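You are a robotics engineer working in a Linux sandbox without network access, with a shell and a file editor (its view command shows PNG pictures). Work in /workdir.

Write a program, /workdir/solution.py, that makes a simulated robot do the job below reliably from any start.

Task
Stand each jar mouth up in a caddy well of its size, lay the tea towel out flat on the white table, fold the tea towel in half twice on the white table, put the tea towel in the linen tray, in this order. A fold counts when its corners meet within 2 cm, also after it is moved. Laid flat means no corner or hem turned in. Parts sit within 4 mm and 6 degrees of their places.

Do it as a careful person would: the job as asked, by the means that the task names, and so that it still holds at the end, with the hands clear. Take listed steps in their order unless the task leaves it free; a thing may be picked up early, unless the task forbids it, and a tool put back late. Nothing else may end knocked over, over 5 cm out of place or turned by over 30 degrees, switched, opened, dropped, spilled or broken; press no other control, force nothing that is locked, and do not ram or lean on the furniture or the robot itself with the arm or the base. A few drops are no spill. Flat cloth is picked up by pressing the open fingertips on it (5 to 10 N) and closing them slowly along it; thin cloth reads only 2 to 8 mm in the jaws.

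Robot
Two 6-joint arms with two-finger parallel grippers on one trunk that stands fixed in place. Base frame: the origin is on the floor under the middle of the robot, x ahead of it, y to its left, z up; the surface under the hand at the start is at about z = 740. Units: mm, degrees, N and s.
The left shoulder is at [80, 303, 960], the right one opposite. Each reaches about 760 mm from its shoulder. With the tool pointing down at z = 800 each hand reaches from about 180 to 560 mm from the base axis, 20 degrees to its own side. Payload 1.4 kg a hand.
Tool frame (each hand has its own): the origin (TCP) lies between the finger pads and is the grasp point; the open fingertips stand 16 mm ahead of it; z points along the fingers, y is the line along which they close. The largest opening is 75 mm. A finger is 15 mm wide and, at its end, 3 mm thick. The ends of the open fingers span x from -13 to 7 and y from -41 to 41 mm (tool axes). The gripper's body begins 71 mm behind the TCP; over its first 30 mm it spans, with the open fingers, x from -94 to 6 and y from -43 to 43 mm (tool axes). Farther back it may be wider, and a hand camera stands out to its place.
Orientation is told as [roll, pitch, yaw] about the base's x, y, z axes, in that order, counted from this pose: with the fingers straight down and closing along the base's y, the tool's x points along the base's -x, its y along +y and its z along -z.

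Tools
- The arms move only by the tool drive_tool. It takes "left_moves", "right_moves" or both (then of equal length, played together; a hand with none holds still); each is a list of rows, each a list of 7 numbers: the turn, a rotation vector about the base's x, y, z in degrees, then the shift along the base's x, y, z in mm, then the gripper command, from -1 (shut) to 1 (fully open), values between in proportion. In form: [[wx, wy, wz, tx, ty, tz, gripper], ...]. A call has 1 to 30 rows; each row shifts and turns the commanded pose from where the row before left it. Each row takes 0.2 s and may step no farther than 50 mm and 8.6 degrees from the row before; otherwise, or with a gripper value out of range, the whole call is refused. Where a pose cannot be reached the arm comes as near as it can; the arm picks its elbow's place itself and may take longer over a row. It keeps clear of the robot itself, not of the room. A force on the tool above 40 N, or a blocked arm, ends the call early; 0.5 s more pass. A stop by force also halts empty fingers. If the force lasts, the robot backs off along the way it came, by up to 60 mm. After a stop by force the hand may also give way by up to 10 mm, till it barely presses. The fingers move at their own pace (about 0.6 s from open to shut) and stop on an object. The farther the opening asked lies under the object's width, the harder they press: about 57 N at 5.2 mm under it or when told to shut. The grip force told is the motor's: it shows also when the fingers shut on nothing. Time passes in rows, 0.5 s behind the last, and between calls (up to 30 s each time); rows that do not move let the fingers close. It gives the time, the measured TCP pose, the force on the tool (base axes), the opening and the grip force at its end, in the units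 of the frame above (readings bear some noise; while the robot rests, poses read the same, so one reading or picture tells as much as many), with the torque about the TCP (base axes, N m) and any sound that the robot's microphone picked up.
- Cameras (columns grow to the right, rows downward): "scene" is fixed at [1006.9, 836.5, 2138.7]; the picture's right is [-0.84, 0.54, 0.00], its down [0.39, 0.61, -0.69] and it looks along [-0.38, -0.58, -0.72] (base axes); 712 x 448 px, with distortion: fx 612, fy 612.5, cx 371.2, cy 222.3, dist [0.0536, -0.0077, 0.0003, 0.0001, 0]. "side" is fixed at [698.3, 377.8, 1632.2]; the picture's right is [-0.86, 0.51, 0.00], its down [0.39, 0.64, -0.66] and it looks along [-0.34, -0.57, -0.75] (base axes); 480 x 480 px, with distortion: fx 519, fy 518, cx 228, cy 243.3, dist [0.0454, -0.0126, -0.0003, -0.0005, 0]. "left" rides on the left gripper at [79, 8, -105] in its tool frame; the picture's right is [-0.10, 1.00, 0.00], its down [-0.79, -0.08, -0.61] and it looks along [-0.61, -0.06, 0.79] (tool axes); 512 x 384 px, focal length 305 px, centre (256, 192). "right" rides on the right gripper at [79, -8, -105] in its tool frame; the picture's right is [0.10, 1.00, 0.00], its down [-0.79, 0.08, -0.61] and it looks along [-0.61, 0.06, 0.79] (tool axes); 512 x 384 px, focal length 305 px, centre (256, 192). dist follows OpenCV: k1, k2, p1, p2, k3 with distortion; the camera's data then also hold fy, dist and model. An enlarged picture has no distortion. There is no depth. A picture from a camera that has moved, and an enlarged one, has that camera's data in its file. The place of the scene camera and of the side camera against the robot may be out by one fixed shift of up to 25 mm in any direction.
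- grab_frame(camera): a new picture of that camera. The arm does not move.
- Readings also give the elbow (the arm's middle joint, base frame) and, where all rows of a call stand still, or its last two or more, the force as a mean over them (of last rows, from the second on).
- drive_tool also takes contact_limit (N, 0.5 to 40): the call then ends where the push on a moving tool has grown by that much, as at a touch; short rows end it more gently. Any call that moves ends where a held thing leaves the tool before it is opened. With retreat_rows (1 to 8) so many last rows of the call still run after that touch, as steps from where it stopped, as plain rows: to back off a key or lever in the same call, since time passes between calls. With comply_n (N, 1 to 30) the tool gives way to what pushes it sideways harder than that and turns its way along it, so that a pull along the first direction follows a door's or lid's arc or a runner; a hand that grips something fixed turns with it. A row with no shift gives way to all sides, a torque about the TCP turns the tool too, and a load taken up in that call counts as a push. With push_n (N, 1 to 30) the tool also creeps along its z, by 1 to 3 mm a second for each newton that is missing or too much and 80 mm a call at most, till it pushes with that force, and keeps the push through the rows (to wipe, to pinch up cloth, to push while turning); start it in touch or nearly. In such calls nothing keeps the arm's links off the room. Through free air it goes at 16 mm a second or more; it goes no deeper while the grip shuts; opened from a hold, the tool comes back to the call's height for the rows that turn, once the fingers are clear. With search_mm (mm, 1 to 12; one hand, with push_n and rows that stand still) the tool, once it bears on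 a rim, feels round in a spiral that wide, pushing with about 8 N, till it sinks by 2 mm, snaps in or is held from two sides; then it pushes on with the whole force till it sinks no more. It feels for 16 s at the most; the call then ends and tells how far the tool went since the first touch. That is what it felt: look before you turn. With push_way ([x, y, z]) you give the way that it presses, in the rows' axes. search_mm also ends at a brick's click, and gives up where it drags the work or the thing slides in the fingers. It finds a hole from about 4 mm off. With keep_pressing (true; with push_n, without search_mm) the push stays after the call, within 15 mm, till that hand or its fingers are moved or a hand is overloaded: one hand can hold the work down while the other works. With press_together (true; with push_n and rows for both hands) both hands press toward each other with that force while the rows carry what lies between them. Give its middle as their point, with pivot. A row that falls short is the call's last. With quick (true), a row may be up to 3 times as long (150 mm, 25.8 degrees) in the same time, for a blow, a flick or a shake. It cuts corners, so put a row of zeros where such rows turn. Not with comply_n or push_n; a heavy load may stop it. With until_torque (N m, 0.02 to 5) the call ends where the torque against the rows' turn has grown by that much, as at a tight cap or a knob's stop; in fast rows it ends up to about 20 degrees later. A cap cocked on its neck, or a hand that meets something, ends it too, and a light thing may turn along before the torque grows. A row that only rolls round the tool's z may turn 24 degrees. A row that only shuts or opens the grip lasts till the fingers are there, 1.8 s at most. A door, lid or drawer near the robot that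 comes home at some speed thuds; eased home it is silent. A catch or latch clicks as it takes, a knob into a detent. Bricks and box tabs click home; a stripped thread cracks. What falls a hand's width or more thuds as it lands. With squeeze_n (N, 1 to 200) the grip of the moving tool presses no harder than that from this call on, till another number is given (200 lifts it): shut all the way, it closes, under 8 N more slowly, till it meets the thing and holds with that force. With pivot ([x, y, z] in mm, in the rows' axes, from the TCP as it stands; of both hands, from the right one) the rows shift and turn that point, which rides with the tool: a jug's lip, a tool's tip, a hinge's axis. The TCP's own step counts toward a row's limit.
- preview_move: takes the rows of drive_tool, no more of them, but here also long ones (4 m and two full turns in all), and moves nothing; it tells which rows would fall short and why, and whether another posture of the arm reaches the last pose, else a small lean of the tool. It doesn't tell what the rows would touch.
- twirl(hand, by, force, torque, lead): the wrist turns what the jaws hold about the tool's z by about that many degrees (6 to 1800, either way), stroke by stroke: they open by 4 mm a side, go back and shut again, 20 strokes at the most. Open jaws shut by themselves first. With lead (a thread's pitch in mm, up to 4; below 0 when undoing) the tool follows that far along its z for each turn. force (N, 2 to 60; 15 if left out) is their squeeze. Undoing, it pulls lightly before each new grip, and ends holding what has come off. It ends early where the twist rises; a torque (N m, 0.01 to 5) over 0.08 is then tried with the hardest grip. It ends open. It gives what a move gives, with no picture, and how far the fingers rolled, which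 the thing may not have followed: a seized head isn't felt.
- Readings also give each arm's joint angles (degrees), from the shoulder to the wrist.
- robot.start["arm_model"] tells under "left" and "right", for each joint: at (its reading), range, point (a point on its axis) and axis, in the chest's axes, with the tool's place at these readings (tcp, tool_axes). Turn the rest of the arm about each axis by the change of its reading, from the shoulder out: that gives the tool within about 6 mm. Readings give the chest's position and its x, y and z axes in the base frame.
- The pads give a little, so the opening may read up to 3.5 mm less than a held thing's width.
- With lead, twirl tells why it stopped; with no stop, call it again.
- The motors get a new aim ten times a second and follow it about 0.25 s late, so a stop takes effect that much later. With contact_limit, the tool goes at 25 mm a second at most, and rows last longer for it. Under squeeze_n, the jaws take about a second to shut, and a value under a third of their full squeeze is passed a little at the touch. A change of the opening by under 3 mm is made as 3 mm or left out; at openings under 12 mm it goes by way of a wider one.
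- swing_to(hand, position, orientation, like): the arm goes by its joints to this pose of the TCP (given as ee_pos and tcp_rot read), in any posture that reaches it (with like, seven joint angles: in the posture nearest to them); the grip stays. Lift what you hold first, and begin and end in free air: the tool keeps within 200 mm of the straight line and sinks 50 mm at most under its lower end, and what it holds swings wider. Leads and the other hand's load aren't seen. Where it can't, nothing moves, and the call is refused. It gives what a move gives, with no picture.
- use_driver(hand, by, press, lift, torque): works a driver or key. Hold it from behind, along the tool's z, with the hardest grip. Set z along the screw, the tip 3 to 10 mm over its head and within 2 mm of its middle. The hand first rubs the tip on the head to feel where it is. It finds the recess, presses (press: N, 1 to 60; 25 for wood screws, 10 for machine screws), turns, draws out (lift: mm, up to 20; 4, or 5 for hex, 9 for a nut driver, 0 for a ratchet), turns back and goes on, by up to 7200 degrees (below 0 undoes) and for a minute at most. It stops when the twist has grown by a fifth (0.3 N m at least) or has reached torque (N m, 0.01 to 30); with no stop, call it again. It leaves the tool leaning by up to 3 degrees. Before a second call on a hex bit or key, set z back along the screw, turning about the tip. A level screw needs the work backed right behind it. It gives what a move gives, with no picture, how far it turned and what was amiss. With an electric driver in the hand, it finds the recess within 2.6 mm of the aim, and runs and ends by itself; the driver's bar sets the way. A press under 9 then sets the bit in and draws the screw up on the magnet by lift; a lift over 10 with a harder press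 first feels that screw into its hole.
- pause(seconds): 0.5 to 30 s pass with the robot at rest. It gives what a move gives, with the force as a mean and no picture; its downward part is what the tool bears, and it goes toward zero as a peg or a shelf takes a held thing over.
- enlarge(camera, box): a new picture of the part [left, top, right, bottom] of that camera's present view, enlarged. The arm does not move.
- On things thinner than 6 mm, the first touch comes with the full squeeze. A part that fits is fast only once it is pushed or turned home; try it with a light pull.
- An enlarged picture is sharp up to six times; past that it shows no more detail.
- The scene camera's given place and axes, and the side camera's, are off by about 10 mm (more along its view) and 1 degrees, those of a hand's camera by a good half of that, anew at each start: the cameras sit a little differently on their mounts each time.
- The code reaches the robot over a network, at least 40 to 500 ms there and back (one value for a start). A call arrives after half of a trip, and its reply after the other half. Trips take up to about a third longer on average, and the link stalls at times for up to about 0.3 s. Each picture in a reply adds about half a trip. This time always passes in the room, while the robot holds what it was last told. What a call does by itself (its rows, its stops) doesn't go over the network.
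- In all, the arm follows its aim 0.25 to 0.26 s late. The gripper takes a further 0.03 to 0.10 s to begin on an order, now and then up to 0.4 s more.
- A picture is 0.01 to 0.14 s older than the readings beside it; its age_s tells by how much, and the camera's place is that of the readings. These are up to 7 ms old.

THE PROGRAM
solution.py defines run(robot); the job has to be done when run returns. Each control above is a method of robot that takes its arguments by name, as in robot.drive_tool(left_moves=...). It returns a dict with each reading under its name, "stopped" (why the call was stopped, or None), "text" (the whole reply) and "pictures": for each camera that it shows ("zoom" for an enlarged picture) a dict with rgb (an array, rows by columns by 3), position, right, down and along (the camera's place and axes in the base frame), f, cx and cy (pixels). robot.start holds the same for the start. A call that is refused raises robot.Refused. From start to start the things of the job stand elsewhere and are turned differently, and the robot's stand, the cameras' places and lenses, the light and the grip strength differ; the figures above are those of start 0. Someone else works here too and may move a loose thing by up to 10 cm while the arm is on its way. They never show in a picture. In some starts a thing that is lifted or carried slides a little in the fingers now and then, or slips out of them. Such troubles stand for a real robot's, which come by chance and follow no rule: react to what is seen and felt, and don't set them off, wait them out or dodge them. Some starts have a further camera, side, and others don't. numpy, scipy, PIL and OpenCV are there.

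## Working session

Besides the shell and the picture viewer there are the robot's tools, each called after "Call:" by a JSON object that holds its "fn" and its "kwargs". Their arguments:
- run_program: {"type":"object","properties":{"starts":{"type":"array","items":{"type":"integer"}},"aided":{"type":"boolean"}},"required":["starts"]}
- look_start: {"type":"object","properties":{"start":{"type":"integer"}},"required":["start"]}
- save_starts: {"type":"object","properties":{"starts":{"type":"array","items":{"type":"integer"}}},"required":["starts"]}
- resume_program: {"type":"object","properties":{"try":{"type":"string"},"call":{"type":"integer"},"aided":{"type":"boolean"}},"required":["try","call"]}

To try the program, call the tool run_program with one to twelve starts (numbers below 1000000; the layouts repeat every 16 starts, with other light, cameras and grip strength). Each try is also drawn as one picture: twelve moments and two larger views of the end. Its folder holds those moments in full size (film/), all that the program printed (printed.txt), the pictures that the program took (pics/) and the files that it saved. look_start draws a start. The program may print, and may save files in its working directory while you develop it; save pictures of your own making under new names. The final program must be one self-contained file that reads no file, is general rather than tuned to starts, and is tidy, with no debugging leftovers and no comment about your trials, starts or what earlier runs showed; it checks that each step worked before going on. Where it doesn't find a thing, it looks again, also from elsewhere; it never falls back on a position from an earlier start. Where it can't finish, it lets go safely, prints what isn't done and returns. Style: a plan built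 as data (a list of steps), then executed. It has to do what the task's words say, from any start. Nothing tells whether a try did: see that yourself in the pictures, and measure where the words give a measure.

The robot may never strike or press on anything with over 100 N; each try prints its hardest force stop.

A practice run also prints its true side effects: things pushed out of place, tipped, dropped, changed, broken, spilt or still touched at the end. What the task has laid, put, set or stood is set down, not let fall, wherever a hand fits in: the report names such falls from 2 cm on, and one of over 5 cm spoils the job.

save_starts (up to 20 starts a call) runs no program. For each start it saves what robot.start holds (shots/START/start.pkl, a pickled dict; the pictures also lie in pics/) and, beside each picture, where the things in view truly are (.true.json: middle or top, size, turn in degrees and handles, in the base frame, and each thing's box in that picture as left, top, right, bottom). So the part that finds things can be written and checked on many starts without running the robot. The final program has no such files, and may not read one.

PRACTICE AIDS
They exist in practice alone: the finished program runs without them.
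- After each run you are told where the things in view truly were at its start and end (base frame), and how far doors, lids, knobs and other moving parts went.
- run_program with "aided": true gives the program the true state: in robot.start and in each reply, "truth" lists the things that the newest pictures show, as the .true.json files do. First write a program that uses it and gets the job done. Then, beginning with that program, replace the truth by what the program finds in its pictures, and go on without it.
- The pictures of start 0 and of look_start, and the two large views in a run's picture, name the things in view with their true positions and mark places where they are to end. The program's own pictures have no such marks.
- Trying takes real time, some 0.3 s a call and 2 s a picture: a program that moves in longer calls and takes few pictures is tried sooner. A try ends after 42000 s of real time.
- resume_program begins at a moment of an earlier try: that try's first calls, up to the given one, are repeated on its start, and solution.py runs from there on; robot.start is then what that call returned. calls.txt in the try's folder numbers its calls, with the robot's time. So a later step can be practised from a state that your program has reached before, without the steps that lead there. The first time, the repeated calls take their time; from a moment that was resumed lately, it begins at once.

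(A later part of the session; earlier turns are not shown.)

```bash
cd /workdir; awk '/HAUL Doubling/{f=1} /STEP FAILED/{if(f) exit} f' runs/109_start118/out.txt | grep -E "HAUL|done|ledges|will_do|sight" | cut -c1-200; ls runs/109_start118 | tr '\n' ' ' | cut -c1-300
```

```text
[444 990s r2020 c103] HAUL Doubling HOOK c18.7 gap43 turn2 r [502 -15]>[575 -77] l [491  97]>[557  51]
[447 1009s r2032 c104] sight ('right', array([ 5., -2.]), 'true corners', [[5.0, 2.0], [6.0, 10.0]])
[447 1009s r2032 c104] HAUL Hooking HOOK c7.5 gap37 turn56 r [426 -93]>[502 -15] l [372  11]>[372   1]
[452 1016s r2040 c105] sight ('left', array([-0., -3.]), 'true corners', [[5.0, 2.0], [6.0, 10.0]])
[473 1062s r2265 c105] done [[666, -58, 1], [671, -38, 1], [371, -41, 1], [369, -45, 1]] [21, 4, 297, 300, 295, 302] [('r', 2.4, 60), ('l', 64.3, 0)] 
[475 1067s r2282 c105] sight ('left', array([ -6., -15.]), 'true corners', [[11.0, -4.0], [14.0, 0.0]])
[508 1127s r2576 c105] done [[483, -162, 1], [459, -142, 9], [473, -123, 6], [491, -117, 6]] [32, 19, 46, 23, 40, 40]  ('local', [[-6, -26, -4], [-18, 2, 4], [2, 13, 0], [21, 11, 0]])
[517 1148s r2594 c107] ledges 7@36 -0@12 n14 at [ 465. -175.] top [11.  1.] true c0[22, 4] c2[29, 43] c3[48, 42] c1[9, 32]
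[517 1148s r2594 c107] will_do (np.True_, 'its corne', 1, 3)
[521 1157s r2603 c109] HAUL Slide WIDE_TOUCH c9.9 gap999 turn-117 l [499 -34]>[375 -16]
[530 1185s r2719 c110] done [[266, -46, 2], [279, -18, 9], [299, -17, 6], [305, -13, 10]] [31, 8, 52, 20, 44, 26]  ('local', [[-28, -1, -5], [-1, 8, 2], [10, -3, -1], [18, -4, 3]])
[540 1200s r2736 c113] HAUL Slide WIDE_TOUCH c1.1 gap999 turn-55 r [400 -31]>[394  24]
[548 1229s r2807 c114] done [[301, 106, 1], [331, 113, 9], [343, 99, 5], [350, 96, 9]] [33, 9, 51, 19, 43, 25]  ('local', [[-19, 19, -5], [7, 6, 3], [3, -10, -1], [8, -15, 3]])
[558 1249s r2826 c117] HAUL Towing SCOOP c3.3 gap999 turn9 r [387 -32]>[ 401 -462]
[574 1293s r2952 c118] done [[281, -322, 7], [306, -318, 12], [319, -327, 9], [319, -334, 11]] [26, 7, 41, 17, 39, 21]  ('local', [[-4, -25, -3], [-7, 0, 2], [2, 13, -1], [9, 13, 1]])
[587 1322s r2978 c120] ledges 21@12 28@12 n0 at [ 284. -324.] top [18. 31.] true c0[-2, -3] c2[7, 34] c3[14, 34] c1[-4, 22]
[587 1322s r2978 c120] HAUL Nudge NUDGE c5.4 gap999 turn0 r [ 315 -350]>[ 315 -350]
[591 1326s r2985 c121] sight ('right', array([ 0.1, -1. ]), 'true corners', [[3.0, -4.0], [2.0, -11.0]])
[599 1342s r3053 c122] done [[281, -316, 6], [300, -317, 17], [311, -326, 12], [308, -331, 12]] [22, 6, 32, 15, 33, 17]  ('local', [[-11, 15, -6], [6, 3, 5], [5, -8, 0], [0, -10, 0]])
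[608 1360s r3070 c123] ledges 20@12 19@12 n1 at [ 284. -320.] top [16. 23.] true c0[-5, -3] c2[6, 27] c3[11, 24] c1[-3, 16]
[608 1360s r3070 c123] HAUL Nudge NUDGE c5.7 gap999 turn0 r [ 317 -345]>[ 317 -345]
[612 1366s r3078 c124] sight ('right', array([1., 2.]), 'true corners', [[-5.0, 1.0], [-10.0, 3.0]])
[618 1378s r3152 c124] done [[281, -316, 5], [298, -316, 17], [308, -326, 12], [308, -325, 14]] [21, 2, 30, 15, 30, 14]  ('local', [[-12, 13, -7], [5, 3, 5], [2, -8, 0], [4, -8, 2]])
[627 1401s r3172 c126] ledges 14@40 20@12 n1 at [ 286. -318.] top [ 9. 22.] true c0[-2, -5] c2[9, 22] c3[8, 22] c1[-1, 12]
[627 1401s r3173 c126] HAUL Nudge NUDGE c6.1 gap999 turn0 r [ 315 -339]>[ 315 -339]
[631 1405s r3179 c127] sight ('right', array([-1.1, -1.1]), 'true corners', [[-0.0, -1.0], [-0.0, -2.0]])
[637 1420s r3251 c127] done [[290, -320, 6], [296, -323, 27], [304, -332, 20], [302, -330, 23]] [22, 4, 23, 14, 23, 10]  ('local', [[-9, 8, -13], [5, 3, 8], [1, -7, 1], [3, -4, 4]])
[648 1443s r3271 c129] ledges 15@40 8@12 n1 at [ 287. -326.] top [ 6. 12.] true c0[-6, 2] c2[5, 17] c3[3, 15] c1[-4, 9]
[648 1443s r3271 c129] HAUL Nudge NUDGE c3.3 gap999 turn0 r [ 337 -346]>[ 337 -346]
[652 1449s r3278 c130] sight ('right', array([1., 1.]), 'true corners', [[-2.0, 6.0], [-3.0, 3.0]])
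[658 1463s r3339 c130] done [[288, -320, 5], [293, -323, 26], [302, -330, 19], [301, -326, 22]] [22, 5, 22, 13, 22, 9]  ('local', [[-10, 7, -13], [4, 3, 8], [1, -6, 1], [5, -4, 4]])
[669 1487s r3361 c132] ledges 10@24 12@24 n1 at [ 287. -326.] top [ 4. 13.] true c0[-5, 0] c2[3, 15] c3[-1, 14] c1[-3, 5]
[669 1487s r3361 c132] HAUL Nudge NUDGE c6.4 gap999 turn0 r [ 310 -354]>[ 310 -354]
[673 1491s r3368 c133] sight ('right', array([ 0.1, -4. ]), 'true corners', [[2.0, -1.0], [1.0, -4.0]])
[681 1509s r3464 c133] done [[284, -322, 6], [293, -324, 27], [300, -333, 20], [298, -329, 23]] [23, 5, 23, 13, 24, 8]  ('local', [[-11, 8, -13], [6, 2, 8], [1, -7, 1], [4, -4, 4]])
[690 1529s r3481 c134] ledges 13@36 4@12 n1 at [ 285. -328.] top [ 4. 10.] true c0[-6, -1] c2[4, 15] c3[0, 13] c1[-5, 8]
[690 1529s r3482 c135] HAUL Nudge NUDGE c4.0 gap999 turn0 r [ 330 -344]>[ 330 -344]
[694 1534s r3488 c136] sight ('right', array([1.9, 0.9]), 'true corners', [[-1.0, 5.0], [-5.0, 3.0]])
[700 1546s r3567 c136] done [[286, -320, 5], [285, -321, 16], [295, -330, 12], [295, -325, 14]] [11, 5, 14, 14, 15, 11]  ('local', [[-4, 5, -7], [1, 5, 4], [0, -6, 0], [4, -3, 2]])
[711 1571s r3587 c137] ledges 10@40 6@12 n1 at [ 285. -324.] top [3. 9.] true c0[-4, 0] c2[6, 10] c3[1, 10] c1[-3, -1]
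[711 1571s r3587 c138] HAUL Nudge NUDGE c2.8 gap999 turn0 r [ 333 -345]>[ 333 -345]
[715 1576s r3594 c139] sight ('right', array([-1. , -0.1]), 'true corners', [[3.0, 1.0], [-2.0, 0.0]])
[719 1585s r3635 c139] done [[286, -320, 5], [285, -320, 16], [295, -328, 12], [294, -323, 14]] [11, 5, 12, 13, 14, 10]  ('local', [[-5, 4, -7], [1, 4, 4], [0, -6, 0], [4, -2, 2]])
[731 1615s r3658 c140] ledges 8@24 6@12 n1 at [ 286. -327.] top [2. 8.] true c0[-6, 0] c2[1, 9] c3[-4, 8] c1[-6, -1]
[731 1615s r3658 c140] will_do (np.False_, 'its corne', 9, 6)
calls.txt corners.png film.png film1.png out.txt printed.txt solution.py step0.pk step1.pk step2.pk step3.pk step4.pk t273.pk t273.png t298.pk t298.png t332.pk t332.png t360.pk t360.png t398.pk t398.png t423.pk t423.png t444.pk t444.png t514.pk t514.png t540.pk t540.png t558.pk t558.png t584.pk t584
```

```bash
cd /workdir; cut -c1-220 runs/109_start110/out.txt | sed -n 12,70p
```

```text
[100 218s r221 c26] fit_fallen_jar (array([631., 232., 788.]), array([-1.,  2.,  0.]), np.float64(0.38), [(array([232.,  54., 768.]), 90)])
[110 236s r239 c30] fit_fallen_jar (array([631., 233., 788.]), array([-1.,  0.,  0.]), np.float64(0.48), [(array([232.,  54., 768.]), 90)])
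[110 236s r239 c30] look_for_jars [('small', array([402., 206., 740.]), None, array([0., 0., 0.])), ('small', array([307., 218., 740.]), None, array([0., 0., 0.])), ('large', array([273.,  80., 769.]), None, array([-73.,
[110 236s r240 c31] next_transfer ('small', array([307.42, 218.33, 740.  ]), 0, 'left', array([ 20.  , -58.27,  49.16]), np.float64(16.0))
[113 254s r253 c32] measure_jar (array([ 1.2, -4.5,  0.1]), 0.02)
[113 254s r253 c32] run TROUBLE a small jar is not where it should be
[135 300s r298 c37] fit_fallen_jar (array([234.,  53., 773.]), array([73., 49.,  0.]), np.float64(0.34), [(array([232.,  54., 768.]), 90)])
[145 321s r320 c41] fit_fallen_jar (array([235.,  52., 770.]), array([-70., -53.,   0.]), np.float64(0.33), [(array([232.,  54., 768.]), 90)])
[155 340s r343 c45] fit_fallen_jar (array([630., 234., 787.]), array([-0.,  0.,  0.]), np.float64(0.48), [(array([232.,  54., 768.]), 90)])
[165 356s r363 c50] fit_fallen_jar (array([631., 235., 787.]), array([-0., -0.,  0.]), np.float64(0.51), [(array([232.,  54., 768.]), 90)])
[165 356s r363 c50] look_for_jars [('small', array([255., 194., 740.]), None, array([0., 0., 0.])), ('small', array([401., 206., 740.]), None, array([0., 0., 0.])), ('large', array([272.,  81., 768.]), None, array([-70.,
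[165 356s r365 c51] next_transfer ('large', array([630.86, 235.55, 740.24]), 3, 'left', array([30.  , -6.44,  7.63]), np.float64(16.3))
[168 374s r377 c51] measure_jar (array([-1.4,  2. , -5.6]), 0.59)
[182 394s r407 c51] measure_caddy (array([-2. ,  4.7, -1.2]), 0.65)
[191 412s r440 c51] enter (np.True_, array([ -1.,  -3., -22.]), (array([ -0.,   2., -21.]), 1, [445.0, 367.0], -96.0))
[192 416s r446 c51] seat (True, array([ -1.,  -3., -26.]), (array([ -0.,   2., -24.]), 1, [445.0, 367.0], -96.0))
[196 421s r453 c51] run (array([ -0.,   1., -24.]), 0, [445.0, 367.0], -96.0)
[196 421s r454 c52] next_transfer ('small', array([255.42, 194.08, 740.  ]), 0, 'left', array([-10.  , -68.46,  17.67]), np.float64(13.6))
[208 445s r482 c53] measure_caddy (array([-0.7, -0.9, -0.9]), 0.66)
[215 461s r507 c53] check_grip SLID
[215 461s r507 c53] enter (np.True_, array([ -3.,   5., -17.]), (array([ -1.,  -0., -19.]), 1, [444.0, 369.0], -97.0))
[216 464s r511 c53] seat (True, array([ -1.,   4., -23.]), (array([ -1.,  -1., -23.]), 2, [444.0, 369.0], -97.0))
[220 470s r518 c53] run (array([  0.,  -1., -24.]), 0, [444.0, 369.0], -97.0)
[220 470s r519 c54] next_transfer ('small', array([401.17, 205.83, 740.  ]), 1, 'left', array([ 20.  , -15.43,  13.36]), np.float64(17.0))
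[232 489s r542 c54] measure_caddy (array([ 2.1,  2.9, -1.7]), 0.7)
[240 506s r568 c54] enter (np.True_, array([ -1.,  -1., -19.]), (array([  1.,  -0., -18.]), 0, [444.0, 368.0], -96.0))
[241 509s r572 c54] seat (True, array([ -1.,  -0., -25.]), (array([  1.,   1., -24.]), 1, [444.0, 368.0], -96.0))
[245 515s r580 c54] run (array([  1.,  -0., -24.]), 0, [444.0, 368.0], -96.0)
[245 515s r581 c55] next_transfer TROUBLE no grip on a large jar keeps clear
[265 554s r620 c60] fit_fallen_jar (array([234.,  51., 771.]), array([71., 48.,  0.]), np.float64(0.31), [(array([232.,  54., 768.]), 90)])
[275 572s r640 c64] fit_fallen_jar (array([236.,  54., 769.]), array([-73., -51.,   0.]), np.float64(0.35), [(array([232.,  54., 768.]), 90)])
[275 572s r640 c64] look_for_jars [('small', array([323., 386., 750.]), 0, array([0., 0., 0.])), ('small', array([385., 379., 750.]), 1, array([0., 0., 0.])), ('large', array([533., 363., 750.]), 3, array([0., 0., 0.])),
[275 572s r640 c65] next_transfer TROUBLE no grip on a large jar keeps clear
[293 606s r675 c70] fit_fallen_jar (array([233.,  50., 768.]), array([-73., -53.,   0.]), np.float64(0.29), [(array([232.,  54., 768.]), 90)])
[303 630s r699 c74] fit_fallen_jar (array([234.,  52., 769.]), array([-75., -49.,   0.]), np.float64(0.34), [(array([232.,  54., 768.]), 90)])
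[303 630s r699 c74] look_for_jars [('small', array([323., 386., 750.]), 0, array([0., 0., 0.])), ('small', array([385., 379., 750.]), 1, array([0., 0., 0.])), ('large', array([533., 363., 750.]), 3, array([0., 0., 0.])),
[303 630s r700 c75] next_transfer TROUBLE no grip on a large jar keeps clear
[322 672s r738 c80] fit_fallen_jar (array([235.,  50., 768.]), array([-74., -51.,   0.]), np.float64(0.3), [(array([232.,  54., 768.]), 90)])
[332 693s r760 c85] fit_fallen_jar (array([230.,  51., 772.]), array([-70., -48.,   0.]), np.float64(0.32), [(array([232.,  54., 768.]), 90)])
[332 693s r760 c85] look_for_jars [('small', array([323., 386., 750.]), 0, array([0., 0., 0.])), ('small', array([385., 379., 750.]), 1, array([0., 0., 0.])), ('large', array([533., 363., 750.]), 3, array([0., 0., 0.])),
[332 693s r760 c85] next_transfer TROUBLE no grip on a large jar keeps clear
[350 731s r797 c90] fit_fallen_jar (array([231.,  51., 773.]), array([-76., -48.,   0.]), np.float64(0.34), [(array([232.,  54., 768.]), 90)])
[360 748s r816 c95] fit_fallen_jar (array([235.,  54., 769.]), array([-70., -54.,   0.]), np.float64(0.34), [(array([232.,  54., 768.]), 90)])
[360 748s r816 c95] look_for_jars [('small', array([323., 386., 750.]), 0, array([0., 0., 0.])), ('small', array([385., 379., 750.]), 1, array([0., 0., 0.])), ('large', array([533., 363., 750.]), 3, array([0., 0., 0.])),
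[360 748s r817 c95] next_transfer TROUBLE no grip on a large jar keeps clear
[360 748s r817 c95] STEP FAILED not all jars are in their wells: no grip on a large jar keeps clear
Not done: stand the jars in the caddy; lay the tea towel out flat; fold the tea towel in half; fold the tea towel in half again; put the tea towel in the linen tray; have the tea towel as neat as is asked (not all jars a
[362 768s r829 c95] END maxrss 263
```

```bash
cd /workdir; ls; ls src; wc -l src/*; cat build.py
```

```text
build.py
dev
pics
runs
shots
solution.py
src
start0
view
00_head.py
10_arm.py
20_rig.py
30_view.py
35_calib.py
40_find.py
42_jars_see.py
43_close.py
45_room.py
50_station.py
55_survey.py
60_jar_plan.py
62_jar_move.py
70_towel_see.py
72_towel_haul.py
74_towel_steps.py
80_plan.py
   111 src/00_head.py
   196 src/10_arm.py
   145 src/20_rig.py
   144 src/30_view.py
   250 src/35_calib.py
   162 src/40_find.py
   145 src/42_jars_see.py
    99 src/43_close.py
    85 src/45_room.py
   160 src/50_station.py
   178 src/55_survey.py
   119 src/60_jar_plan.py
   252 src/62_jar_move.py
   354 src/70_towel_see.py
   449 src/72_towel_haul.py
   530 src/74_towel_steps.py
    42 src/80_plan.py
  3421 total
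import glob,sys
s=''.join(open(f).read() for f in sorted(glob.glob('/workdir/src/*.py'))).rstrip()+'\n'
open('/workdir/dev/sol.py','w').write(s)
if len(sys.argv)>1:
    s+='\n\n'+''.join(open('/workdir/dev/'+f+'.py').read() for f in ('harness','jr','kit3','kit6'))+open('/workdir/dev/'+sys.argv[1]).read()
open('/workdir/solution.py','w').write(s)
compile(s,'solution.py','exec'); print(len(s.split('\n')),'lines')
```

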